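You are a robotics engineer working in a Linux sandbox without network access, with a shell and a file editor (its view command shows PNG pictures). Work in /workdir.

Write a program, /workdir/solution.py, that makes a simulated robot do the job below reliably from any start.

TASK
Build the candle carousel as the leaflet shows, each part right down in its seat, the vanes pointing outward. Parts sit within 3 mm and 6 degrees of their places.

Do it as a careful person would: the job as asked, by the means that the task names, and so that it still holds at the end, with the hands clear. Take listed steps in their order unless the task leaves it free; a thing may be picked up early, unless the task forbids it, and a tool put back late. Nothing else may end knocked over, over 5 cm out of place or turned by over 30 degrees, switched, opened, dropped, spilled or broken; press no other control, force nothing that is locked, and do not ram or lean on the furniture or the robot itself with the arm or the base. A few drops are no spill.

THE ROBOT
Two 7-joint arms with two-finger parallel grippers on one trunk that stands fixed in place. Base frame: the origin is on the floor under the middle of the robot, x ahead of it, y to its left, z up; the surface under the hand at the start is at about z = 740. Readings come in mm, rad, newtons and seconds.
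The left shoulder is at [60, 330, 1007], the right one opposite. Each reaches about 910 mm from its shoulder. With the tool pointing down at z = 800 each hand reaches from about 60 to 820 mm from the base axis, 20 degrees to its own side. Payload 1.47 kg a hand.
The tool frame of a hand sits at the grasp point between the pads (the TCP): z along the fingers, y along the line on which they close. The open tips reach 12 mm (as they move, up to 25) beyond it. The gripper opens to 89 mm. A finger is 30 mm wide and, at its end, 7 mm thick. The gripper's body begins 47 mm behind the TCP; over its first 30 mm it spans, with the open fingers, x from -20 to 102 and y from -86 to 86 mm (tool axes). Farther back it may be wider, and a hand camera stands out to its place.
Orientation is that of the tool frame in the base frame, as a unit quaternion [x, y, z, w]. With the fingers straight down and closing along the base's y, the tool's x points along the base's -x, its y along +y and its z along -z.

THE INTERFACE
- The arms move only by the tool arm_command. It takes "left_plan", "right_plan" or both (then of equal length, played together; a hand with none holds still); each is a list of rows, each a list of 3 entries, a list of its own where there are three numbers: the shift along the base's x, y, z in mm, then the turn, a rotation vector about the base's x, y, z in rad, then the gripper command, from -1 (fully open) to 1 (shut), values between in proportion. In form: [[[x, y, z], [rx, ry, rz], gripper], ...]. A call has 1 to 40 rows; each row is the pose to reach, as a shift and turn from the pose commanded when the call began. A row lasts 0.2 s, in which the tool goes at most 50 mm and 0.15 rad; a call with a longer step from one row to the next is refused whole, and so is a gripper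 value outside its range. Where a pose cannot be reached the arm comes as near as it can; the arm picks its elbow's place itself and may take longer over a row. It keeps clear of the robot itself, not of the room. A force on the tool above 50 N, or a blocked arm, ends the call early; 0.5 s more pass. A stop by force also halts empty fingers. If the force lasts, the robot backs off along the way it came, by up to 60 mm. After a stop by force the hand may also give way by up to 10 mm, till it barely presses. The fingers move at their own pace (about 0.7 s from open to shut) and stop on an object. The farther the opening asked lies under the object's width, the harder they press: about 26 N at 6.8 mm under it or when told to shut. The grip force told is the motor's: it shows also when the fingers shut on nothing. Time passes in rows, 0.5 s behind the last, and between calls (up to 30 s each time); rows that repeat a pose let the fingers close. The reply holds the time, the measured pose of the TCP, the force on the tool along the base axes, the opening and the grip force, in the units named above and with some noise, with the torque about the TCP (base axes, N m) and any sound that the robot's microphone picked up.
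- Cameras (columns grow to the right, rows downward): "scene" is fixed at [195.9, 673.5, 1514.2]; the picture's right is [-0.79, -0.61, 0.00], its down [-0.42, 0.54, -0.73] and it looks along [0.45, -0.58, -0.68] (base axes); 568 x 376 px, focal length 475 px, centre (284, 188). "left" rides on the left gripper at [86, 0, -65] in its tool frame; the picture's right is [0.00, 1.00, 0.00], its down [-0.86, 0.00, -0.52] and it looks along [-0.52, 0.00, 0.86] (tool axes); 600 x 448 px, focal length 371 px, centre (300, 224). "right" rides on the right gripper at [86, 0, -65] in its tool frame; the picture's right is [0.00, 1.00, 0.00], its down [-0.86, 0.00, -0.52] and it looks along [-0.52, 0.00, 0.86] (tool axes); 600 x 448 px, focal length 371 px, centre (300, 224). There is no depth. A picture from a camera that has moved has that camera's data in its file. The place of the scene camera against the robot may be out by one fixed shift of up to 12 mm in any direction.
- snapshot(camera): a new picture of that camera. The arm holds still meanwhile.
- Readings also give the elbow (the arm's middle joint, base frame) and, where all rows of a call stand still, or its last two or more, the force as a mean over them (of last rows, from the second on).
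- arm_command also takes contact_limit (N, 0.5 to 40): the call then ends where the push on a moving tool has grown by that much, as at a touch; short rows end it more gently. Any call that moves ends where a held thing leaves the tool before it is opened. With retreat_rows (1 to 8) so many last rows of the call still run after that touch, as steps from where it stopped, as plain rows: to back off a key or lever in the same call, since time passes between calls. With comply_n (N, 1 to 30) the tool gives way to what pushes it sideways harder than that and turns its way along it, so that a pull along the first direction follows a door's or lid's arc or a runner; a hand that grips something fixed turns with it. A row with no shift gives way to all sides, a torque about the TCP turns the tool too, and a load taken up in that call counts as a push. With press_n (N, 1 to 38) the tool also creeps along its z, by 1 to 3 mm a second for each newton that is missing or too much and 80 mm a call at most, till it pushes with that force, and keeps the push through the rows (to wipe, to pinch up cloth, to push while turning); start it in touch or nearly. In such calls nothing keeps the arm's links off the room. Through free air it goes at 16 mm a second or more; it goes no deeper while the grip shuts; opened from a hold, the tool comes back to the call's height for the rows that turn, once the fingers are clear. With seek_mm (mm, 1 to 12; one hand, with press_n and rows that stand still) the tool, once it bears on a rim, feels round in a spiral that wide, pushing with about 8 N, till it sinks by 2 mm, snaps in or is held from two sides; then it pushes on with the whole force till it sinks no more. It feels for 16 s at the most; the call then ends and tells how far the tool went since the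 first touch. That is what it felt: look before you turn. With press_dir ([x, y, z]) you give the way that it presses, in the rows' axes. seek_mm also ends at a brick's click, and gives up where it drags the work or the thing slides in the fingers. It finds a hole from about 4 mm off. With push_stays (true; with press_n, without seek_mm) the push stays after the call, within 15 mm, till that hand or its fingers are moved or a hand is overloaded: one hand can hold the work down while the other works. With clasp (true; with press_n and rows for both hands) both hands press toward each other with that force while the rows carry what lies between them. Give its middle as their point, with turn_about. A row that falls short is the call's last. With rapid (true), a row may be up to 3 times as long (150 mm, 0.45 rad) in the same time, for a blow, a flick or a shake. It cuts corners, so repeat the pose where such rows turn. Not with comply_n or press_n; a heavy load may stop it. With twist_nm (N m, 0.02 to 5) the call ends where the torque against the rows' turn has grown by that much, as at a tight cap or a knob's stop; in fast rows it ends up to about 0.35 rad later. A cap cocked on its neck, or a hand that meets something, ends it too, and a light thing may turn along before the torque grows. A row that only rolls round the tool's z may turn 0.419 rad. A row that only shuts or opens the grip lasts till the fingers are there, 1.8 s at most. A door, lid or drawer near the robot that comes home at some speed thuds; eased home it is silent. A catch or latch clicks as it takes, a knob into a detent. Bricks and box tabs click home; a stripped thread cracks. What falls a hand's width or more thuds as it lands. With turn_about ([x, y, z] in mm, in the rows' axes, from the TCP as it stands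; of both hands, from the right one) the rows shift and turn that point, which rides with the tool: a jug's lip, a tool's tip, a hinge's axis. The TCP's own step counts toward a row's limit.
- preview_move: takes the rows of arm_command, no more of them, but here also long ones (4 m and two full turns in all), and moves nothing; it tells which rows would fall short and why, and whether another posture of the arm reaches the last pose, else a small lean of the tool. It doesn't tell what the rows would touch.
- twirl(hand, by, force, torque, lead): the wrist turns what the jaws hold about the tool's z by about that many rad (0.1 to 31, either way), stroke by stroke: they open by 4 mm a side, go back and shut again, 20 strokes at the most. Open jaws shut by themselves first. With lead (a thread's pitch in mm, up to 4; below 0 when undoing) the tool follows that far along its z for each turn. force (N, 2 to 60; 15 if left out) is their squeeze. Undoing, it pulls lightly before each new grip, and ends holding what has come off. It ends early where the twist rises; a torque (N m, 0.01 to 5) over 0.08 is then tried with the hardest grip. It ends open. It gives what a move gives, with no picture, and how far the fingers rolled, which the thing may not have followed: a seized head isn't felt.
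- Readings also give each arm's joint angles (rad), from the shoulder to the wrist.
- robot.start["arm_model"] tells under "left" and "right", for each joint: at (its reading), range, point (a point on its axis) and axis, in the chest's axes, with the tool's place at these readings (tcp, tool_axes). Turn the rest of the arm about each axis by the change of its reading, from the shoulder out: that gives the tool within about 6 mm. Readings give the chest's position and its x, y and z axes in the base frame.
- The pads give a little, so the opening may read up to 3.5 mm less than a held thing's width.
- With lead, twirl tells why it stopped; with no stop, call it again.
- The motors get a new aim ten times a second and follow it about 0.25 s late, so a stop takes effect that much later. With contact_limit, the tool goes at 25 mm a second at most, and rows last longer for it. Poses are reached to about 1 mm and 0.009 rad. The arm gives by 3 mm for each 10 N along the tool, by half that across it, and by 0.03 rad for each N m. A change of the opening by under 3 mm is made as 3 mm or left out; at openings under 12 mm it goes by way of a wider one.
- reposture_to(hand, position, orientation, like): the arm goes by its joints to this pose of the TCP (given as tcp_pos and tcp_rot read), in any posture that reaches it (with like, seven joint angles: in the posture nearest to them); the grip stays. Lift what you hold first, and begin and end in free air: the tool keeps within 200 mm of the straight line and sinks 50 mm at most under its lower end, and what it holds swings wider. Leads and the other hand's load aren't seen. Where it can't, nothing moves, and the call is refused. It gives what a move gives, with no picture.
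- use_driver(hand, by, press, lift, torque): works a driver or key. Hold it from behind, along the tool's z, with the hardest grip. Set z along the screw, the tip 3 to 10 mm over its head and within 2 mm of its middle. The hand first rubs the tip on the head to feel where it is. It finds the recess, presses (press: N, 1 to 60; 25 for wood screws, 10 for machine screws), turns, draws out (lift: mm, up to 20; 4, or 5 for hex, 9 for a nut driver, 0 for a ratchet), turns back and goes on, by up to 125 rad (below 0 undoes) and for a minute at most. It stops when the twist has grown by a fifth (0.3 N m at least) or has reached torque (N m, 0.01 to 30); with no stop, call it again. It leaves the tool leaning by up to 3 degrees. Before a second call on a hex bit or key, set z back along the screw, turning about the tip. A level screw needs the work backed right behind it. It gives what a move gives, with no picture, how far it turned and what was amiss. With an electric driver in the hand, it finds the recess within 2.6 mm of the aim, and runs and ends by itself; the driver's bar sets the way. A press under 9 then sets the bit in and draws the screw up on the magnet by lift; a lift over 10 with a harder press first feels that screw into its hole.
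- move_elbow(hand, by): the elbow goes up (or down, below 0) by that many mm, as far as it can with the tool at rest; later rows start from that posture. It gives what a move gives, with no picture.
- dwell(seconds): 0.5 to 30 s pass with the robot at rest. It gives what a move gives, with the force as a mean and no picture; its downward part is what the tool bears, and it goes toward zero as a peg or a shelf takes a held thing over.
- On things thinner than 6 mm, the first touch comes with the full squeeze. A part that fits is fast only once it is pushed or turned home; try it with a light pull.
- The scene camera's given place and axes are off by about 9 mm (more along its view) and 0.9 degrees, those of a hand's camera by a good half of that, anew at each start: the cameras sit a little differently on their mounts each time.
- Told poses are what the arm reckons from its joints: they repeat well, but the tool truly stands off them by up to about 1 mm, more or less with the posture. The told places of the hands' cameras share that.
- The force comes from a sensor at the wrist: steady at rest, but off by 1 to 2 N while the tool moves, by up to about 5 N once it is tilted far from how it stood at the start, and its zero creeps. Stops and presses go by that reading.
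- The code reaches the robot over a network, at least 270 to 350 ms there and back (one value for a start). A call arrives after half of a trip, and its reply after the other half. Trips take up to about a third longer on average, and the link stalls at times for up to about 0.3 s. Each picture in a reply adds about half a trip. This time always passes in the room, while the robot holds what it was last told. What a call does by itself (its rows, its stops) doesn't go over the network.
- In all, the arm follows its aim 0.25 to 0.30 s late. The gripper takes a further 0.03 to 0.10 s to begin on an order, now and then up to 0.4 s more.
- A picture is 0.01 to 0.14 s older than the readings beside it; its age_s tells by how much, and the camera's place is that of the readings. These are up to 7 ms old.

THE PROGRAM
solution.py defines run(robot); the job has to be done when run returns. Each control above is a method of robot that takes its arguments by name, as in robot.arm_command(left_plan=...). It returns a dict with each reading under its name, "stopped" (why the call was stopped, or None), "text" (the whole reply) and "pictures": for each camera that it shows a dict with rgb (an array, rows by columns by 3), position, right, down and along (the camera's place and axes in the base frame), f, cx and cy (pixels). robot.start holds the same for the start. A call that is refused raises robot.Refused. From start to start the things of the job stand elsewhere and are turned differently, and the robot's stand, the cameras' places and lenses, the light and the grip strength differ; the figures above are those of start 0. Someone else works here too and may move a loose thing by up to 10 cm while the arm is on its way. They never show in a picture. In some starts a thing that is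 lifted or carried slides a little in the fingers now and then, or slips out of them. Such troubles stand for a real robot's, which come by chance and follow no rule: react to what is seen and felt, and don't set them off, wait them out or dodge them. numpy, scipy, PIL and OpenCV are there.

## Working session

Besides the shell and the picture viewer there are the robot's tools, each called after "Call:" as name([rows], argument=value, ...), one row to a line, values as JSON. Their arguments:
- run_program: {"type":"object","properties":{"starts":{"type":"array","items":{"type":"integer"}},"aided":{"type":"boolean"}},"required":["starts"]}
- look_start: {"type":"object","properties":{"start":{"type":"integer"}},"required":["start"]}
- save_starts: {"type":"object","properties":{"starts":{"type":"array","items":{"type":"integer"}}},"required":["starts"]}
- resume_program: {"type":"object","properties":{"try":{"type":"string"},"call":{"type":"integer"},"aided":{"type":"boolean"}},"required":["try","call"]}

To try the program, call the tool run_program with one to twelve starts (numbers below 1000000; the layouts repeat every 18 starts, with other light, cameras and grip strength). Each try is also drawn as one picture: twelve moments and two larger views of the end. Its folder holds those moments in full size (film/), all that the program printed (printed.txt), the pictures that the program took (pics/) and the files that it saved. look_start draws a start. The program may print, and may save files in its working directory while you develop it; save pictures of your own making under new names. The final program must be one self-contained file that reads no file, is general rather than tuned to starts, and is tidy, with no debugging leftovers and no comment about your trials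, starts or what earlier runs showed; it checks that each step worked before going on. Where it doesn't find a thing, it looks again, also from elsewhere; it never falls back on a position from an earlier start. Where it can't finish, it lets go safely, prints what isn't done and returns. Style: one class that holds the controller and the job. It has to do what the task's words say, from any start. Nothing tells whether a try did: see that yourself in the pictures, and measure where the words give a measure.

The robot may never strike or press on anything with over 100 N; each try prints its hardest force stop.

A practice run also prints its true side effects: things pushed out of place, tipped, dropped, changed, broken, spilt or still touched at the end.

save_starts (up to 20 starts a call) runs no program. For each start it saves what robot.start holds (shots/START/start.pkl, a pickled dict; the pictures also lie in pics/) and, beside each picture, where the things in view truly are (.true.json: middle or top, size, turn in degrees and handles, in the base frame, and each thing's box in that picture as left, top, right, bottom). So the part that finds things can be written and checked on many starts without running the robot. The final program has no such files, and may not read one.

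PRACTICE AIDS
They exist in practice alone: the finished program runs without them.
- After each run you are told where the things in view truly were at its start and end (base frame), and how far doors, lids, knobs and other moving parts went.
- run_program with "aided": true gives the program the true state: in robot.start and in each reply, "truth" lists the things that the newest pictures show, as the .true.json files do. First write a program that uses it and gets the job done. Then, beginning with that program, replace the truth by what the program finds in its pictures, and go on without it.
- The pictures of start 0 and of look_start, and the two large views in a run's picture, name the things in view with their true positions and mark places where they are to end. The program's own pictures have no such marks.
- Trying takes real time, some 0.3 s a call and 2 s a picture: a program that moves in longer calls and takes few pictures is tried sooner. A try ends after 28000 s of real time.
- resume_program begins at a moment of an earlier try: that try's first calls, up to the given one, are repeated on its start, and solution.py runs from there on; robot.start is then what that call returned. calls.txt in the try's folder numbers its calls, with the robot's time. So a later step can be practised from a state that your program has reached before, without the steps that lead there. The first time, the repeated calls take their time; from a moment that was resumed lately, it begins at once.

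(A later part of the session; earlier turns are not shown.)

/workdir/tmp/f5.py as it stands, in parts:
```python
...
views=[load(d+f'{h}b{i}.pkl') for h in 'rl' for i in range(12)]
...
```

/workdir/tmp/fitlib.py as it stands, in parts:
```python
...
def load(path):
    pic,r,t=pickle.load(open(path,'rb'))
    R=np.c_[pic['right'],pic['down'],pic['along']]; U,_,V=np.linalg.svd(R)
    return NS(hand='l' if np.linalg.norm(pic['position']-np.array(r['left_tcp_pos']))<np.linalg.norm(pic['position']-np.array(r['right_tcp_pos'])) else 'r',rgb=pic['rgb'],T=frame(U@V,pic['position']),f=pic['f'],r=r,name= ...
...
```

View /workdir/tmp/a.png

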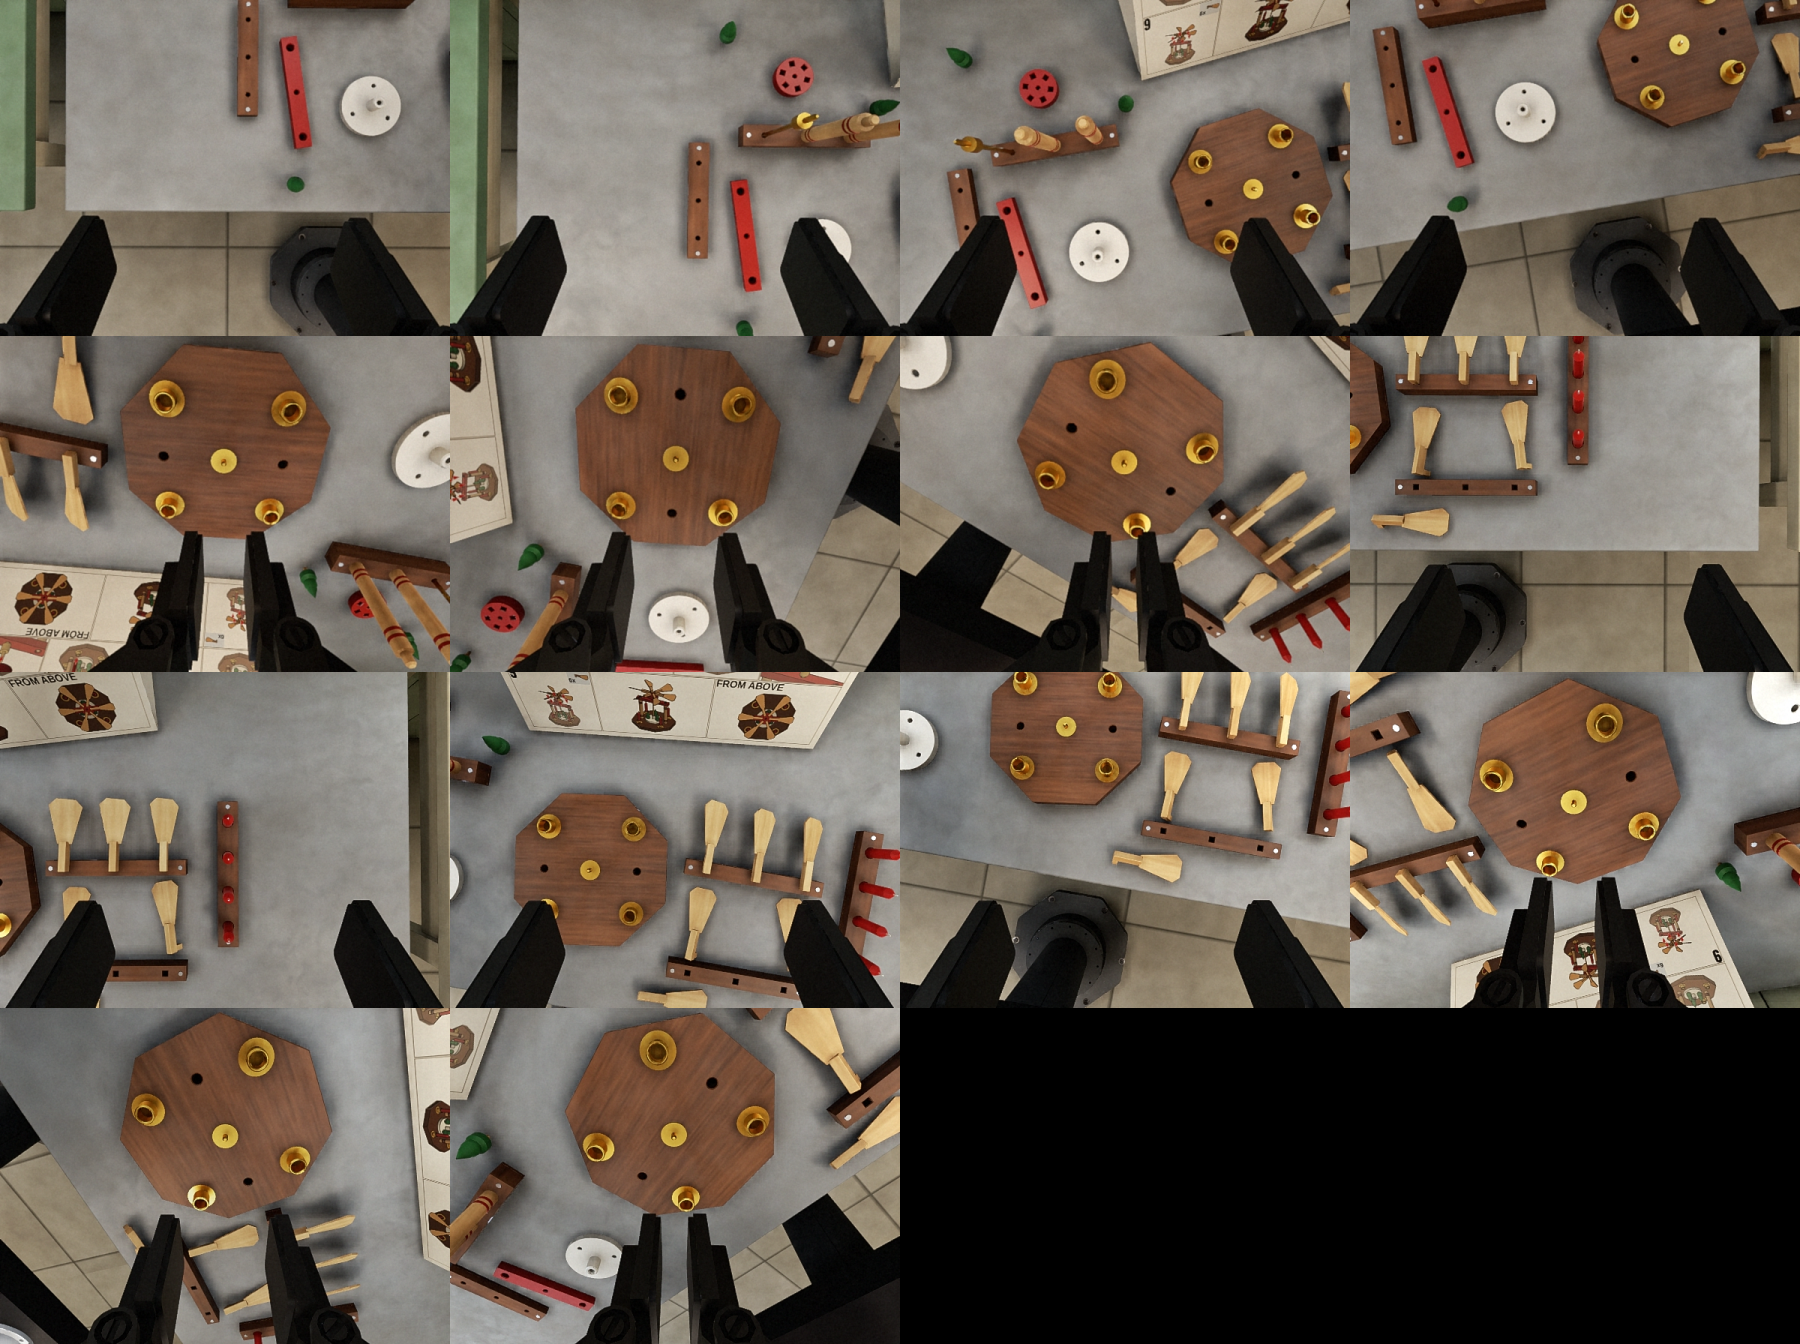

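Call:
run_program(starts=[37,38,40,41,42,43,44,45,46,51,52,53], aided=true)

```text
start 37: the program ran to its end; ended at 75 s after 35 calls; force stops 0; side effects: none; picture: runs/010_start37/film.png
truly, at the start (base frame, mm): carousel base middle [598.0, -71.0, 760.0], turned -90.0 degrees; carousel turntable middle [447.0, 257.0, 756.0], turned 155.0 degrees; little fir tree middle [651.0, 313.0, 768.0], turned -98.0 degrees; little fir tree middle [401.0, 154.0, 768.0], turned -148.0 degrees; little fir tree middle [828.0, 202.0, 768.0], turned -164.0 degrees; carousel pillar middle [673.0, 185.0, 830.0], turned -90.0 degrees; carousel pillar middle [673.0, 125.0, 830.0], turned -90.0 degrees; cross beam middle [593.0, 155.0, 747.0], turned -80.0 degrees; brass spindle middle [674.0, 243.0, 826.0], turned -90.0 degrees; carousel candle middle [508.0, -475.0, 778.0], turned -90.0 degrees; carousel candle middle [558.0, -475.0, 778.0], turned -90.0 degrees; carousel candle middle [608.0, -475.0, 778.0], turned -90.0 degrees; carousel candle middle [658.0, -475.0, 778.0], turned -90.0 degrees; vane hub middle [394.0, -15.0, 748.0], turned 128.0 degrees; carousel vane middle [490.0, -245.0, 762.0], turned 0.0 degrees; carousel vane middle [490.0, -315.0, 762.0], turned 0.0 degrees
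truly, at the end (base frame, mm): carousel base middle [598.0, -71.0, 760.0], turned -90.0 degrees; carousel turntable middle [447.0, 257.0, 756.0], turned 155.0 degrees; little fir tree middle [651.0, 313.0, 768.0], turned -98.0 degrees; little fir tree middle [828.0, 202.0, 768.0], turned -164.0 degrees; carousel pillar middle [673.0, 185.0, 830.0], turned -90.0 degrees; carousel pillar middle [673.0, 125.0, 830.0], turned -90.0 degrees; cross beam middle [593.0, 155.0, 747.0], turned -80.0 degrees; brass spindle middle [674.0, 243.0, 826.0], turned -90.0 degrees; carousel candle middle [508.0, -475.0, 778.0], turned -90.0 degrees; carousel candle middle [558.0, -475.0, 778.0], turned -90.0 degrees; carousel candle middle [608.0, -475.0, 778.0], turned -90.0 degrees; carousel candle middle [658.0, -475.0, 778.0], turned -90.0 degrees; vane hub middle [394.0, -15.0, 748.0], turned 128.0 degrees; carousel vane middle [490.0, -245.0, 762.0], turned 0.0 degrees; carousel vane middle [490.0, -315.0, 762.0], turned 0.0 degrees; carousel vane middle [490.0, -385.0, 762.0], turned 0.0 degrees
[[440.7, 141.5, 1029.1], [410.8, -213.0, 1028.8]]

start 38: the program ran to its end; ended at 77 s after 35 calls; force stops 0; side effects: none; picture: runs/010_start38/film.png
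truly, at the start (base frame, mm): carousel base middle [479.0, 16.0, 760.0], turned -87.0 degrees; carousel turntable middle [384.0, 263.0, 756.0], turned 11.0 degrees; little fir tree middle [473.0, 257.0, 768.0], turned -79.0 degrees; little fir tree middle [487.0, 304.0, 768.0], turned -55.0 degrees; little fir tree middle [571.0, 507.0, 768.0], turned 107.0 degrees; carousel pillar middle [623.0, 285.0, 830.0], turned -90.0 degrees; carousel pillar middle [623.0, 225.0, 830.0], turned -90.0 degrees; cross beam middle [654.0, 82.0, 747.0], turned -105.0 degrees; brass spindle middle [624.0, 343.0, 826.0], turned -90.0 degrees; carousel candle middle [458.0, -375.0, 778.0], turned -90.0 degrees; carousel candle middle [508.0, -375.0, 778.0], turned -90.0 degrees; carousel candle middle [558.0, -375.0, 778.0], turned -90.0 degrees; carousel candle middle [608.0, -375.0, 778.0], turned -90.0 degrees; vane hub middle [698.0, 330.0, 748.0], turned 98.0 degrees; carousel vane middle [440.0, -145.0, 762.0], turned 0.0 degrees; carousel vane middle [440.0, -215.0, 762.0], turned 0.0 degrees
truly, at the end (base frame, mm): carousel base middle [479.0, 16.0, 760.0], turned -87.0 degrees; carousel turntable middle [384.0, 263.0, 756.0], turned 11.0 degrees; little fir tree middle [473.0, 257.0, 768.0], turned -79.0 degrees; little fir tree middle [487.0, 304.0, 768.0], turned -55.0 degrees; little fir tree middle [571.0, 507.0, 768.0], turned 107.0 degrees; carousel pillar middle [623.0, 285.0, 830.0], turned -90.0 degrees; carousel pillar middle [623.0, 225.0, 830.0], turned -90.0 degrees; cross beam middle [654.0, 82.0, 747.0], turned -105.0 degrees; brass spindle middle [624.0, 343.0, 826.0], turned -90.0 degrees; carousel candle middle [458.0, -375.0, 778.0], turned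 -90.0 degrees; carousel candle middle [508.0, -375.0, 778.0], turned -90.0 degrees; carousel candle middle [558.0, -375.0, 778.0], turned -90.0 degrees; carousel candle middle [608.0, -375.0, 778.0], turned -90.0 degrees; vane hub middle [698.0, 330.0, 748.0], turned 98.0 degrees; carousel vane middle [440.0, -145.0, 762.0], turned 0.0 degrees; carousel vane middle [440.0, -215.0, 762.0], turned 0.0 degrees
[[421.5, 190.6, 1062.1], [448.1, -115.4, 1021.2]]

start 40: the program ran to its end; ended at 77 s after 35 calls; force stops 0; side effects: none; picture: runs/010_start40/film.png
truly, at the start (base frame, mm): carousel base middle [566.0, 64.0, 760.0], turned -88.0 degrees; carousel turntable middle [459.0, 294.0, 756.0], turned -114.0 degrees; little fir tree middle [540.0, 509.0, 768.0], turned -61.0 degrees; little fir tree middle [719.0, 223.0, 768.0], turned -38.0 degrees; little fir tree middle [461.0, 554.0, 768.0], turned -87.0 degrees; carousel pillar middle [623.0, 335.0, 830.0], turned -90.0 degrees; carousel pillar middle [623.0, 275.0, 830.0], turned -90.0 degrees; cross beam middle [563.0, 348.0, 747.0], turned -100.0 degrees; brass spindle middle [624.0, 393.0, 826.0], turned -90.0 degrees; carousel candle middle [458.0, -325.0, 778.0], turned -90.0 degrees; carousel candle middle [508.0, -325.0, 778.0], turned -90.0 degrees; carousel candle middle [558.0, -325.0, 778.0], turned -90.0 degrees; carousel candle middle [608.0, -325.0, 778.0], turned -90.0 degrees; vane hub middle [348.0, 358.0, 748.0], turned -8.0 degrees; carousel vane middle [335.0, -126.0, 747.0], turned -81.0 degrees; carousel vane middle [440.0, -165.0, 762.0], turned 0.0 degrees
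truly, at the end (base frame, mm): carousel base middle [566.0, 64.0, 760.0], turned -88.0 degrees; carousel turntable middle [459.0, 294.0, 756.0], turned -114.0 degrees; little fir tree middle [540.0, 509.0, 768.0], turned -61.0 degrees; little fir tree middle [719.0, 223.0, 768.0], turned -38.0 degrees; little fir tree middle [461.0, 554.0, 768.0], turned -87.0 degrees; carousel pillar middle [623.0, 335.0, 830.0], turned -90.0 degrees; carousel pillar middle [623.0, 275.0, 830.0], turned -90.0 degrees; cross beam middle [563.0, 348.0, 747.0], turned -100.0 degrees; brass spindle middle [624.0, 393.0, 826.0], turned -90.0 degrees; carousel candle middle [458.0, -325.0, 778.0], turned -90.0 degrees; carousel candle middle [508.0, -325.0, 778.0], turned -90.0 degrees; carousel candle middle [558.0, -325.0, 778.0], turned -90.0 degrees; carousel candle middle [608.0, -325.0, 778.0], turned -90.0 degrees; vane hub middle [348.0, 358.0, 748.0], turned -8.0 degrees; carousel vane middle [335.0, -126.0, 747.0], turned -81.0 degrees; carousel vane middle [440.0, -165.0, 762.0], turned 0.0 degrees
[[351.0, 174.4, 1106.6], [456.4, -74.1, 1041.6]]

start 41: the program ran to its end; ended at 75 s after 35 calls; force stops 0; side effects: none; picture: runs/010_start41/film.png
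truly, at the start (base frame, mm): carousel base middle [556.0, 6.0, 760.0], turned 95.0 degrees; carousel turntable middle [536.0, 262.0, 756.0], turned -74.0 degrees; little fir tree middle [433.0, 231.0, 768.0], turned 33.0 degrees; little fir tree middle [536.0, 497.0, 768.0], turned 112.0 degrees; little fir tree middle [795.0, 308.0, 768.0], turned -90.0 degrees; carousel pillar middle [723.0, 235.0, 830.0], turned -90.0 degrees; carousel pillar middle [723.0, 175.0, 830.0], turned -90.0 degrees; cross beam middle [652.0, 230.0, 747.0], turned 110.0 degrees; brass spindle middle [724.0, 293.0, 826.0], turned -90.0 degrees; carousel candle middle [558.0, -425.0, 778.0], turned -90.0 degrees; carousel candle middle [608.0, -425.0, 778.0], turned -90.0 degrees; carousel candle middle [658.0, -425.0, 778.0], turned -90.0 degrees; carousel candle middle [708.0, -425.0, 778.0], turned -90.0 degrees; vane hub middle [774.0, 77.0, 748.0], turned -111.0 degrees; carousel vane middle [540.0, -195.0, 762.0], turned 0.0 degrees; carousel vane middle [540.0, -265.0, 762.0], turned 0.0 degrees
truly, at the end (base frame, mm): carousel base middle [556.0, 6.0, 760.0], turned 95.0 degrees; carousel turntable middle [536.0, 262.0, 756.0], turned -74.0 degrees; little fir tree middle [433.0, 231.0, 768.0], turned 33.0 degrees; little fir tree middle [536.0, 497.0, 768.0], turned 112.0 degrees; carousel pillar middle [723.0, 235.0, 830.0], turned -90.0 degrees; carousel pillar middle [723.0, 175.0, 830.0], turned -90.0 degrees; cross beam middle [652.0, 230.0, 747.0], turned 110.0 degrees; brass spindle middle [724.0, 293.0, 826.0], turned -90.0 degrees; carousel candle middle [558.0, -425.0, 778.0], turned -90.0 degrees; carousel candle middle [608.0, -425.0, 778.0], turned -90.0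 degrees; carousel candle middle [658.0, -425.0, 778.0], turned -90.0 degrees; carousel candle middle [708.0, -425.0, 778.0], turned -90.0 degrees; vane hub middle [774.0, 77.0, 748.0], turned -111.0 degrees; carousel vane middle [540.0, -195.0, 762.0], turned 0.0 degrees; carousel vane middle [540.0, -265.0, 762.0], turned 0.0 degrees; carousel vane middle [445.0, -364.0, 747.0], turned -116.0 degrees
[[417.9, 197.7, 1016.6], [355.9, -163.4, 1091.6]]

start 42: the program ran to its end; ended at 75 s after 35 calls; force stops 0; side effects: none; picture: runs/010_start42/film.png
truly, at the start (base frame, mm): carousel base middle [569.0, 4.0, 760.0], turned -19.0 degrees; carousel turntable middle [594.0, 277.0, 756.0], turned 175.0 degrees; little fir tree middle [588.0, 189.0, 768.0], turned -15.0 degrees; little fir tree middle [566.0, 411.0, 768.0], turned -76.0 degrees; little fir tree middle [507.0, 184.0, 768.0], turned 92.0 degrees; carousel pillar middle [723.0, 235.0, 830.0], turned -90.0 degrees; carousel pillar middle [723.0, 175.0, 830.0], turned -90.0 degrees; cross beam middle [784.0, 72.0, 747.0], turned 99.0 degrees; brass spindle middle [724.0, 293.0, 826.0], turned -90.0 degrees; carousel candle middle [558.0, -425.0, 778.0], turned -90.0 degrees; carousel candle middle [608.0, -425.0, 778.0], turned -90.0 degrees; carousel candle middle [658.0, -425.0, 778.0], turned -90.0 degrees; carousel candle middle [708.0, -425.0, 778.0], turned -90.0 degrees; vane hub middle [481.0, 313.0, 748.0], turned 38.0 degrees; carousel vane middle [540.0, -195.0, 762.0], turned 0.0 degrees; carousel vane middle [540.0, -265.0, 762.0], turned 0.0 degrees
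truly, at the end (base frame, mm): carousel base middle [569.0, 4.0, 760.0], turned -19.0 degrees; carousel turntable middle [594.0, 277.0, 756.0], turned 175.0 degrees; little fir tree middle [588.0, 189.0, 768.0], turned -15.0 degrees; little fir tree middle [566.0, 411.0, 768.0], turned -76.0 degrees; little fir tree middle [507.0, 184.0, 768.0], turned 92.0 degrees; carousel pillar middle [723.0, 235.0, 830.0], turned -90.0 degrees; carousel pillar middle [723.0, 175.0, 830.0], turned -90.0 degrees; cross beam middle [784.0, 72.0, 747.0], turned 99.0 degrees; brass spindle middle [724.0, 293.0, 826.0], turned -90.0 degrees; carousel candle middle [558.0, -425.0, 778.0], turned -90.0 degrees; carousel candle middle [608.0, -425.0, 778.0], turned -90.0 degrees; carousel candle middle [658.0, -425.0, 778.0], turned -90.0 degrees; carousel candle middle [708.0, -425.0, 778.0], turned -90.0 degrees; vane hub middle [481.0, 313.0, 748.0], turned 38.0 degrees; carousel vane middle [540.0, -195.0, 762.0], turned 0.0 degrees; carousel vane middle [540.0, -265.0, 762.0], turned 0.0 degrees
[[377.0, 105.3, 1111.9], [404.7, -224.7, 1057.5]]

start 43: the program ran to its end; ended at 76 s after 35 calls; force stops 0; side effects: none; picture: runs/010_start43/film.png
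truly, at the start (base frame, mm): carousel base middle [632.0, 35.0, 760.0], turned -158.0 degrees; carousel turntable middle [816.0, 420.0, 756.0], turned -19.0 degrees; little fir tree middle [546.0, 508.0, 768.0], turned -57.0 degrees; little fir tree middle [725.0, 228.0, 768.0], turned -106.0 degrees; little fir tree middle [579.0, 356.0, 768.0], turned -18.0 degrees; carousel pillar middle [673.0, 285.0, 830.0], turned -90.0 degrees; carousel pillar middle [673.0, 225.0, 830.0], turned -90.0 degrees; cross beam middle [549.0, 271.0, 747.0], turned -13.0 degrees; brass spindle middle [674.0, 343.0, 826.0], turned -90.0 degrees; carousel candle middle [508.0, -375.0, 778.0], turned -90.0 degrees; carousel candle middle [558.0, -375.0, 778.0], turned -90.0 degrees; carousel candle middle [608.0, -375.0, 778.0], turned -90.0 degrees; carousel candle middle [658.0, -375.0, 778.0], turned -90.0 degrees; vane hub middle [394.0, 194.0, 748.0], turned 98.0 degrees; carousel vane middle [490.0, -145.0, 762.0], turned 0.0 degrees; carousel vane middle [490.0, -215.0, 762.0], turned 0.0 degrees
truly, at the end (base frame, mm): carousel base middle [632.0, 35.0, 760.0], turned -158.0 degrees; carousel turntable middle [816.0, 420.0, 756.0], turned -19.0 degrees; little fir tree middle [546.0, 508.0, 768.0], turned -57.0 degrees; little fir tree middle [725.0, 228.0, 768.0], turned -106.0 degrees; little fir tree middle [579.0, 356.0, 768.0], turned -18.0 degrees; carousel pillar middle [673.0, 285.0, 830.0], turned -90.0 degrees; carousel pillar middle [673.0, 225.0, 830.0], turned -90.0 degrees; cross beam middle [549.0, 271.0, 747.0], turned -13.0 degrees; brass spindle middle [674.0, 343.0, 826.0], turned -90.0 degrees; carousel candle middle [508.0, -375.0, 778.0], turned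 -90.0 degrees; carousel candle middle [558.0, -375.0, 778.0], turned -90.0 degrees; carousel candle middle [608.0, -375.0, 778.0], turned -90.0 degrees; carousel candle middle [658.0, -375.0, 778.0], turned -90.0 degrees; vane hub middle [394.0, 194.0, 748.0], turned 98.0 degrees; carousel vane middle [490.0, -145.0, 762.0], turned 0.0 degrees; carousel vane middle [490.0, -215.0, 762.0], turned 0.0 degrees
[[421.5, 191.2, 1076.7], [419.0, -196.5, 1064.5]]

start 44: the program ran to its end; ended at 77 s after 35 calls; force stops 0; side effects: none; picture: runs/010_start44/film.png
truly, at the start (base frame, mm): carousel base middle [552.0, 100.0, 760.0], turned 93.0 degrees; carousel turntable middle [479.0, 361.0, 756.0], turned -6.0 degrees; little fir tree middle [533.0, 551.0, 768.0], turned 41.0 degrees; little fir tree middle [739.0, 234.0, 768.0], turned 68.0 degrees; little fir tree middle [742.0, 344.0, 768.0], turned 118.0 degrees; carousel pillar middle [673.0, 335.0, 830.0], turned -90.0 degrees; carousel pillar middle [673.0, 275.0, 830.0], turned -90.0 degrees; cross beam middle [557.0, 363.0, 747.0], turned -88.0 degrees; brass spindle middle [674.0, 393.0, 826.0], turned -90.0 degrees; carousel candle middle [508.0, -325.0, 778.0], turned -90.0 degrees; carousel candle middle [558.0, -325.0, 778.0], turned -90.0 degrees; carousel candle middle [608.0, -325.0, 778.0], turned -90.0 degrees; carousel candle middle [658.0, -325.0, 778.0], turned -90.0 degrees; vane hub middle [461.0, 262.0, 748.0], turned -99.0 degrees; carousel vane middle [490.0, -95.0, 762.0], turned 0.0 degrees; carousel vane middle [490.0, -165.0, 762.0], turned 0.0 degrees
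truly, at the end (base frame, mm): carousel base middle [552.0, 100.0, 760.0], turned 93.0 degrees; carousel turntable middle [479.0, 361.0, 756.0], turned -6.0 degrees; little fir tree middle [533.0, 551.0, 768.0], turned 41.0 degrees; little fir tree middle [739.0, 234.0, 768.0], turned 68.0 degrees; little fir tree middle [742.0, 344.0, 768.0], turned 118.0 degrees; carousel pillar middle [673.0, 335.0, 830.0], turned -90.0 degrees; carousel pillar middle [673.0, 275.0, 830.0], turned -90.0 degrees; cross beam middle [557.0, 363.0, 747.0], turned -88.0 degrees; brass spindle middle [674.0, 393.0, 826.0], turned -90.0 degrees; carousel candle middle [508.0, -325.0, 778.0], turned -90.0 degrees; carousel candle middle [558.0, -325.0, 778.0], turned -90.0 degrees; carousel candle middle [608.0, -325.0, 778.0], turned -90.0 degrees; vane hub middle [461.0, 262.0, 748.0], turned -99.0 degrees; carousel vane middle [490.0, -95.0, 762.0], turned 0.0 degrees; carousel vane middle [490.0, -165.0, 762.0], turned 0.0 degrees; carousel vane middle [490.0, -235.0, 762.0], turned 0.0 degrees
[[411.4, 212.9, 1091.5], [448.9, -114.1, 1023.7]]

start 45: the program ran to its end; ended at 73 s after 35 calls; force stops 0; side effects: none; picture: runs/010_start45/film.png
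truly, at the start (base frame, mm): carousel base middle [450.0, -7.0, 760.0], turned 83.0 degrees; carousel turntable middle [655.0, 125.0, 756.0], turned 5.0 degrees; little fir tree middle [480.0, 234.0, 768.0], turned -15.0 degrees; little fir tree middle [479.0, 189.0, 768.0], turned -31.0 degrees; little fir tree middle [374.0, 281.0, 768.0], turned -28.0 degrees; carousel pillar middle [573.0, 235.0, 830.0], turned -90.0 degrees; carousel pillar middle [573.0, 175.0, 830.0], turned -90.0 degrees; cross beam middle [593.0, 454.0, 747.0], turned -28.0 degrees; brass spindle middle [574.0, 293.0, 826.0], turned -90.0 degrees; carousel candle middle [408.0, -425.0, 778.0], turned -90.0 degrees; carousel candle middle [458.0, -425.0, 778.0], turned -90.0 degrees; carousel candle middle [508.0, -425.0, 778.0], turned -90.0 degrees; carousel candle middle [558.0, -425.0, 778.0], turned -90.0 degrees; vane hub middle [335.0, 360.0, 748.0], turned -173.0 degrees; carousel vane middle [390.0, -195.0, 762.0], turned 0.0 degrees; carousel vane middle [390.0, -265.0, 762.0], turned 0.0 degrees
truly, at the end (base frame, mm): carousel base middle [450.0, -7.0, 760.0], turned 83.0 degrees; carousel turntable middle [655.0, 125.0, 756.0], turned 5.0 degrees; little fir tree middle [480.0, 234.0, 768.0], turned -15.0 degrees; little fir tree middle [479.0, 189.0, 768.0], turned -31.0 degrees; little fir tree middle [374.0, 281.0, 768.0], turned -28.0 degrees; carousel pillar middle [573.0, 235.0, 830.0], turned -90.0 degrees; carousel pillar middle [573.0, 175.0, 830.0], turned -90.0 degrees; cross beam middle [593.0, 454.0, 747.0], turned -28.0 degrees; brass spindle middle [574.0, 293.0, 826.0], turned -90.0 degrees; carousel candle middle [408.0, -425.0, 778.0], turned -90.0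 degrees; carousel candle middle [458.0, -425.0, 778.0], turned -90.0 degrees; carousel candle middle [508.0, -425.0, 778.0], turned -90.0 degrees; carousel candle middle [558.0, -425.0, 778.0], turned -90.0 degrees; vane hub middle [335.0, 360.0, 748.0], turned -173.0 degrees; carousel vane middle [390.0, -195.0, 762.0], turned 0.0 degrees; carousel vane middle [390.0, -265.0, 762.0], turned 0.0 degrees
[[450.2, 106.2, 1022.7], [421.2, -191.4, 1068.8]]

start 46: the program ran to its end; ended at 78 s after 35 calls; force stops 0; side effects: none; picture: runs/010_start46/film.png
truly, at the start (base frame, mm): carousel base middle [655.0, -35.0, 760.0], turned -87.0 degrees; carousel turntable middle [450.0, -38.0, 756.0], turned 90.0 degrees; little fir tree middle [433.0, 117.0, 768.0], turned -39.0 degrees; little fir tree middle [522.0, 232.0, 768.0], turned 22.0 degrees; little fir tree middle [853.0, 271.0, 768.0], turned -157.0 degrees; carousel pillar middle [723.0, 185.0, 830.0], turned -90.0 degrees; carousel pillar middle [723.0, 125.0, 830.0], turned -90.0 degrees; cross beam middle [626.0, 195.0, 747.0], turned -87.0 degrees; brass spindle middle [724.0, 243.0, 826.0], turned -90.0 degrees; carousel candle middle [558.0, -475.0, 778.0], turned -90.0 degrees; carousel candle middle [608.0, -475.0, 778.0], turned -90.0 degrees; carousel candle middle [658.0, -475.0, 778.0], turned -90.0 degrees; carousel candle middle [708.0, -475.0, 778.0], turned -90.0 degrees; vane hub middle [754.0, 429.0, 748.0], turned 175.0 degrees; carousel vane middle [559.0, -226.0, 747.0], turned 66.0 degrees; carousel vane middle [435.0, -335.0, 747.0], turned 79.0 degrees
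truly, at the end (base frame, mm): carousel base middle [655.0, -35.0, 760.0], turned -87.0 degrees; carousel turntable middle [450.0, -38.0, 756.0], turned 90.0 degrees; little fir tree middle [433.0, 117.0, 768.0], turned -39.0 degrees; little fir tree middle [522.0, 232.0, 768.0], turned 22.0 degrees; little fir tree middle [853.0, 271.0, 768.0], turned -157.0 degrees; carousel pillar middle [723.0, 185.0, 830.0], turned -90.0 degrees; carousel pillar middle [723.0, 125.0, 830.0], turned -90.0 degrees; cross beam middle [626.0, 195.0, 747.0], turned -87.0 degrees; brass spindle middle [724.0, 243.0, 826.0], turned -90.0 degrees; carousel candle middle [558.0, -475.0, 778.0], turned -90.0 degrees; carousel candle middle [608.0, -475.0, 778.0], turned -90.0 degrees; carousel candle middle [658.0, -475.0, 778.0], turned -90.0 degrees; carousel candle middle [708.0, -475.0, 778.0], turned -90.0 degrees; vane hub middle [754.0, 429.0, 748.0], turned 175.0 degrees; carousel vane middle [559.0, -226.0, 747.0], turned 66.0 degrees; carousel vane middle [435.0, -335.0, 747.0], turned 79.0 degrees
[[380.1, 95.3, 1088.0], [403.0, -227.7, 1086.9]]

start 51: the program ran to its end; ended at 74 s after 35 calls; force stops 0; side effects: none; picture: runs/010_start51/film.png
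truly, at the start (base frame, mm): carousel base middle [627.0, -8.0, 760.0], turned 30.0 degrees; carousel turntable middle [468.0, 286.0, 756.0], turned 158.0 degrees; little fir tree middle [446.0, 174.0, 768.0], turned 20.0 degrees; little fir tree middle [790.0, 197.0, 768.0], turned 162.0 degrees; little fir tree middle [704.0, 409.0, 768.0], turned 45.0 degrees; carousel pillar middle [673.0, 235.0, 830.0], turned -90.0 degrees; carousel pillar middle [673.0, 175.0, 830.0], turned -90.0 degrees; cross beam middle [594.0, 246.0, 747.0], turned -85.0 degrees; brass spindle middle [674.0, 293.0, 826.0], turned -90.0 degrees; carousel candle middle [508.0, -425.0, 778.0], turned -90.0 degrees; carousel candle middle [558.0, -425.0, 778.0], turned -90.0 degrees; carousel candle middle [608.0, -425.0, 778.0], turned -90.0 degrees; carousel candle middle [658.0, -425.0, 778.0], turned -90.0 degrees; vane hub middle [420.0, 66.0, 748.0], turned -129.0 degrees; carousel vane middle [392.0, -201.0, 747.0], turned -86.0 degrees; carousel vane middle [490.0, -265.0, 762.0], turned 0.0 degrees
truly, at the end (base frame, mm): carousel base middle [627.0, -8.0, 760.0], turned 30.0 degrees; carousel turntable middle [468.0, 286.0, 756.0], turned 158.0 degrees; little fir tree middle [446.0, 174.0, 768.0], turned 20.0 degrees; little fir tree middle [790.0, 197.0, 768.0], turned 162.0 degrees; little fir tree middle [704.0, 409.0, 768.0], turned 45.0 degrees; carousel pillar middle [673.0, 235.0, 830.0], turned -90.0 degrees; carousel pillar middle [673.0, 175.0, 830.0], turned -90.0 degrees; cross beam middle [594.0, 246.0, 747.0], turned -85.0 degrees; brass spindle middle [674.0, 293.0, 826.0], turned -90.0 degrees; carousel candle middle [508.0, -425.0, 778.0], turned -90.0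 degrees; carousel candle middle [558.0, -425.0, 778.0], turned -90.0 degrees; carousel candle middle [608.0, -425.0, 778.0], turned -90.0 degrees; carousel candle middle [658.0, -425.0, 778.0], turned -90.0 degrees; vane hub middle [420.0, 66.0, 748.0], turned -129.0 degrees; carousel vane middle [392.0, -201.0, 747.0], turned -86.0 degrees; carousel vane middle [490.0, -265.0, 762.0], turned 0.0 degrees
[[365.2, 141.3, 1099.5], [355.0, -164.9, 1092.0]]

start 52: the program ran to its end; ended at 77 s after 35 calls; force stops 0; side effects: none; picture: runs/010_start52/film.png
truly, at the start (base frame, mm): carousel base middle [658.0, 17.0, 760.0], turned -94.0 degrees; carousel turntable middle [541.0, 267.0, 756.0], turned 173.0 degrees; little fir tree middle [574.0, 167.0, 768.0], turned 109.0 degrees; little fir tree middle [672.0, 168.0, 768.0], turned -93.0 degrees; little fir tree middle [812.0, 286.0, 768.0], turned 130.0 degrees; carousel pillar middle [723.0, 285.0, 830.0], turned -90.0 degrees; carousel pillar middle [723.0, 225.0, 830.0], turned -90.0 degrees; cross beam middle [640.0, 295.0, 747.0], turned -91.0 degrees; brass spindle middle [724.0, 343.0, 826.0], turned -90.0 degrees; carousel candle middle [558.0, -375.0, 778.0], turned -90.0 degrees; carousel candle middle [608.0, -375.0, 778.0], turned -90.0 degrees; carousel candle middle [658.0, -375.0, 778.0], turned -90.0 degrees; carousel candle middle [708.0, -375.0, 778.0], turned -90.0 degrees; vane hub middle [491.0, 374.0, 748.0], turned 146.0 degrees; carousel vane middle [455.0, -51.0, 747.0], turned 108.0 degrees; carousel vane middle [542.0, -193.0, 747.0], turned 61.0 degrees
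truly, at the end (base frame, mm): carousel base middle [658.0, 17.0, 760.0], turned -94.0 degrees; carousel turntable middle [541.0, 267.0, 756.0], turned 173.0 degrees; little fir tree middle [574.0, 167.0, 768.0], turned 109.0 degrees; little fir tree middle [672.0, 168.0, 768.0], turned -93.0 degrees; little fir tree middle [812.0, 286.0, 768.0], turned 130.0 degrees; carousel pillar middle [723.0, 285.0, 830.0], turned -90.0 degrees; carousel pillar middle [723.0, 225.0, 830.0], turned -90.0 degrees; cross beam middle [640.0, 295.0, 747.0], turned -91.0 degrees; brass spindle middle [724.0, 343.0, 826.0], turned -90.0 degrees; carousel candle middle [558.0, -375.0, 778.0], turned -90.0 degrees; carousel candle middle [608.0, -375.0, 778.0], turned -90.0 degrees; carousel candle middle [658.0, -375.0, 778.0], turned -90.0 degrees; carousel candle middle [708.0, -375.0, 778.0], turned -90.0 degrees; vane hub middle [491.0, 374.0, 748.0], turned 146.0 degrees; carousel vane middle [455.0, -51.0, 747.0], turned 108.0 degrees; carousel vane middle [542.0, -193.0, 747.0], turned 61.0 degrees
[[352.6, 603.3, 1083.4], [420.0, -194.4, 1052.7]]

start 53: the program ran to its end; ended at 76 s after 35 calls; force stops 0; side effects: none; picture: runs/010_start53/film.png
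truly, at the start (base frame, mm): carousel base middle [533.0, -20.0, 760.0], turned -90.0 degrees; carousel turntable middle [459.0, 189.0, 756.0], turned -75.0 degrees; little fir tree middle [373.0, 437.0, 768.0], turned -48.0 degrees; little fir tree middle [570.0, 152.0, 768.0], turned -126.0 degrees; little fir tree middle [478.0, 335.0, 768.0], turned -10.0 degrees; carousel pillar middle [623.0, 235.0, 830.0], turned -90.0 degrees; carousel pillar middle [623.0, 175.0, 830.0], turned -90.0 degrees; cross beam middle [553.0, 462.0, 747.0], turned -7.0 degrees; brass spindle middle [624.0, 293.0, 826.0], turned -90.0 degrees; carousel candle middle [458.0, -425.0, 778.0], turned -90.0 degrees; carousel candle middle [508.0, -425.0, 778.0], turned -90.0 degrees; carousel candle middle [558.0, -425.0, 778.0], turned -90.0 degrees; carousel candle middle [608.0, -425.0, 778.0], turned -90.0 degrees; vane hub middle [670.0, 151.0, 748.0], turned 52.0 degrees; carousel vane middle [351.0, -69.0, 747.0], turned 115.0 degrees; carousel vane middle [464.0, -274.0, 747.0], turned 1.0 degrees
truly, at the end (base frame, mm): carousel base middle [533.0, -20.0, 760.0], turned -90.0 degrees; carousel turntable middle [459.0, 189.0, 756.0], turned -75.0 degrees; little fir tree middle [570.0, 152.0, 768.0], turned -126.0 degrees; little fir tree middle [478.0, 335.0, 768.0], turned -10.0 degrees; carousel pillar middle [623.0, 235.0, 830.0], turned -90.0 degrees; carousel pillar middle [623.0, 175.0, 830.0], turned -90.0 degrees; brass spindle middle [624.0, 293.0, 826.0], turned -90.0 degrees; carousel candle middle [458.0, -425.0, 778.0], turned -90.0 degrees; carousel candle middle [508.0, -425.0, 778.0], turned -90.0 degrees; carousel candle middle [558.0, -425.0, 778.0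], turned -90.0 degrees; carousel candle middle [608.0, -425.0, 778.0], turned -90.0 degrees; vane hub middle [670.0, 151.0, 748.0], turned 52.0 degrees; carousel vane middle [351.0, -69.0, 747.0], turned 115.0 degrees; carousel vane middle [464.0, -274.0, 747.0], turned 1.0 degrees; carousel vane middle [342.0, -357.0, 747.0], turned 124.0 degrees; carousel vane middle [590.0, -195.0, 762.0], turned 0.0 degrees
[[431.4, 168.3, 1037.8], [355.2, -164.8, 1112.1]]
```

```bash
cd /workdir; cat > tmp/c1.py <<'E'
import pickle,glob,numpy as np
np.set_printoptions(precision=2,suppress=True,linewidth=200)
for d in sorted(glob.glob('runs/0[01][09]_start*')):
    v,st=pickle.load(open(d+'/views.pkl','rb')); out=[]
    for h in('left','right'):
        M=[]
        for x in v:
            if x[0]!=h: continue
            c=x[2]['rgb'][::3,::3].reshape(-1,3).astype(float)+1; s=c.max(1); m=(s>60)&((s-c.min(1))/s<0.15)
            M.append(np.median(c[m],0))
        M=np.array(M); out.append(f'{M[:,1].astype(int)} r/g {np.median(M[:,0]/M[:,1]):.2f}+-{np.std(M[:,0]/M[:,1]):.3f} b/g {np.median(M[:,2]/M[:,1]):.2f}')
    print(d[-2:],*out)
E
python tmp/c1.py; grep -n "def \|pieces\|return" tmp/f5.py tmp/f6.py tmp/f7.py tmp/f8.py | cut -c1-330 | head -50
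```

```text
36 [160 154 134 136 152] r/g 0.99+-0.004 b/g 1.00 [140 136 143 124 139 135 140] r/g 0.97+-0.004 b/g 1.00
39 [144 148 132 132 133 119 139] r/g 1.04+-0.004 b/g 0.95 [147 137 138 137 147 134 133] r/g 1.01+-0.006 b/g 0.97
49 [143 137 125 128 130 106 135] r/g 1.00+-0.000 b/g 0.98 [177 157 156 157 155 154 157] r/g 0.99+-0.004 b/g 0.99
37 [163 139 145 141 131 135 134] r/g 0.98+-0.003 b/g 0.99 [136 126 116 114 122 119 115] r/g 1.04+-0.004 b/g 0.97
38 [163 143 158 144 131 141 125] r/g 1.02+-0.003 b/g 0.99 [168 137 136 131 141 148 141] r/g 1.01+-0.005 b/g 0.99
40 [150 142 136 140 139 130 139] r/g 1.00+-0.003 b/g 1.02 [171 141 146 148 150 145 143] r/g 0.93+-0.008 b/g 1.05
41 [168 149 142 150 149 142 145] r/g 0.99+-0.000 b/g 0.97 [162 144 150 143 121 139 145] r/g 1.04+-0.004 b/g 0.97
42 [145 148 139 142 138 133 150] r/g 1.00+-0.004 b/g 0.98 [141 136 145 114 126 138 144] r/g 1.01+-0.004 b/g 0.97
43 [167 146 128 144 130 120 133] r/g 1.04+-0.004 b/g 0.97 [140 134 122 131 118 137 113] r/g 1.02+-0.004 b/g 0.98
44 [156 157 142 126 143 133 150] r/g 1.02+-0.004 b/g 1.01 [164 158 152 142 151 142 154] r/g 0.97+-0.006 b/g 1.02
45 [148 138 140 154 151 135 145] r/g 1.01+-0.005 b/g 0.99 [144 136 148 138 135 142 129] r/g 0.99+-0.003 b/g 0.99
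46 [160 157 140 150 134 126 143] r/g 1.04+-0.004 b/g 0.98 [151 151 156 143 157 158 161] r/g 1.01+-0.000 b/g 0.96
51 [147 135 132 132 133 122 116] r/g 0.97+-0.007 b/g 1.01 [139 140 142 127 129 141 128] r/g 0.94+-0.006 b/g 1.02
52 [145 134 142 145 135 135 144] r/g 1.03+-0.003 b/g 0.96 [147 153 153 136 135 153 144] r/g 0.92+-0.009 b/g 1.00
53 [165 149 165 163 138 160 164] r/g 1.01+-0.003 b/g 0.99 [171 158 156 131 136 152 149] r/g 1.02+-0.004 b/g 0.89
tmp/f5.py:15:        def pt(a,z):
tmp/f5.py:17:            return tuple(np.round(proj(apply(Tc,X),lens(P,v))[0]*3+1).astype(int).tolist())
tmp/f6.py:13:def fingers(P,w):
tmp/f6.py:21:    return out
tmp/f6.py:23:def scene(P,v):
tmp/f6.py:27:    return out
tmp/f7.py:3:def L(r,*n):
tmp/f7.py:6:    return vs
tmp/f7.py:7:def cam(P,v): return inv(v.T@six(P,v.pre+v.hand))
tmp/f7.py:8:def setp(k,x,y,z=740,c=0,a=0,b=0): P.update(dict(zip(K(k),(x,y,z,a,b,c))))
tmp/f7.py:9:def hub(P):
tmp/f7.py:12:    return p
tmp/f7.py:16:def cand(P): return [('red',lathe((P['cR'],16),(P['cR'],P['c1']),(P['cq'],P['c2']),n=32))]
tmp/f7.py:21:def vane(P):
tmp/f7.py:24:    return [('wood',box((P['s0'],P['s1']),(-P['sw'],P['sw']),(0,P['sh']))),('wood',B),('wood',box((-P['pw'],P['pw']),(-P['pw'],P['pw']),(-P['pl'],0)))]
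tmp/f7.py:26:def setv(k,c,yaw,roll,pitch):
tmp/f7.py:33:def sc(P,v):
tmp/f7.py:36:    return [(p,cam(P,v)@six(P,v.k))]
tmp/f8.py:2:def rack(P,k):
tmp/f8.py:4:    return [('brown',box((-l,l),(-w,w),(0,h))),('white',ring(P[k+'r'],h+.5,16,(P[k+'s'],0))),('white',ring(P[k+'r'],h+.5,16,(-P[k+'s'],0)))]
tmp/f8.py:13:def ray(v,u): return v.T[:3,3],v.T[:3,:3]@np.array([(u[0]-299.5)/370.6,(u[1]-223.5)/370.6,1])
tmp/f8.py:19:def res(x):
tmp/f8.py:21:    return (proj(apply(inv(v.T),X),(370.6,0,0,0,0))-U).ravel()
```

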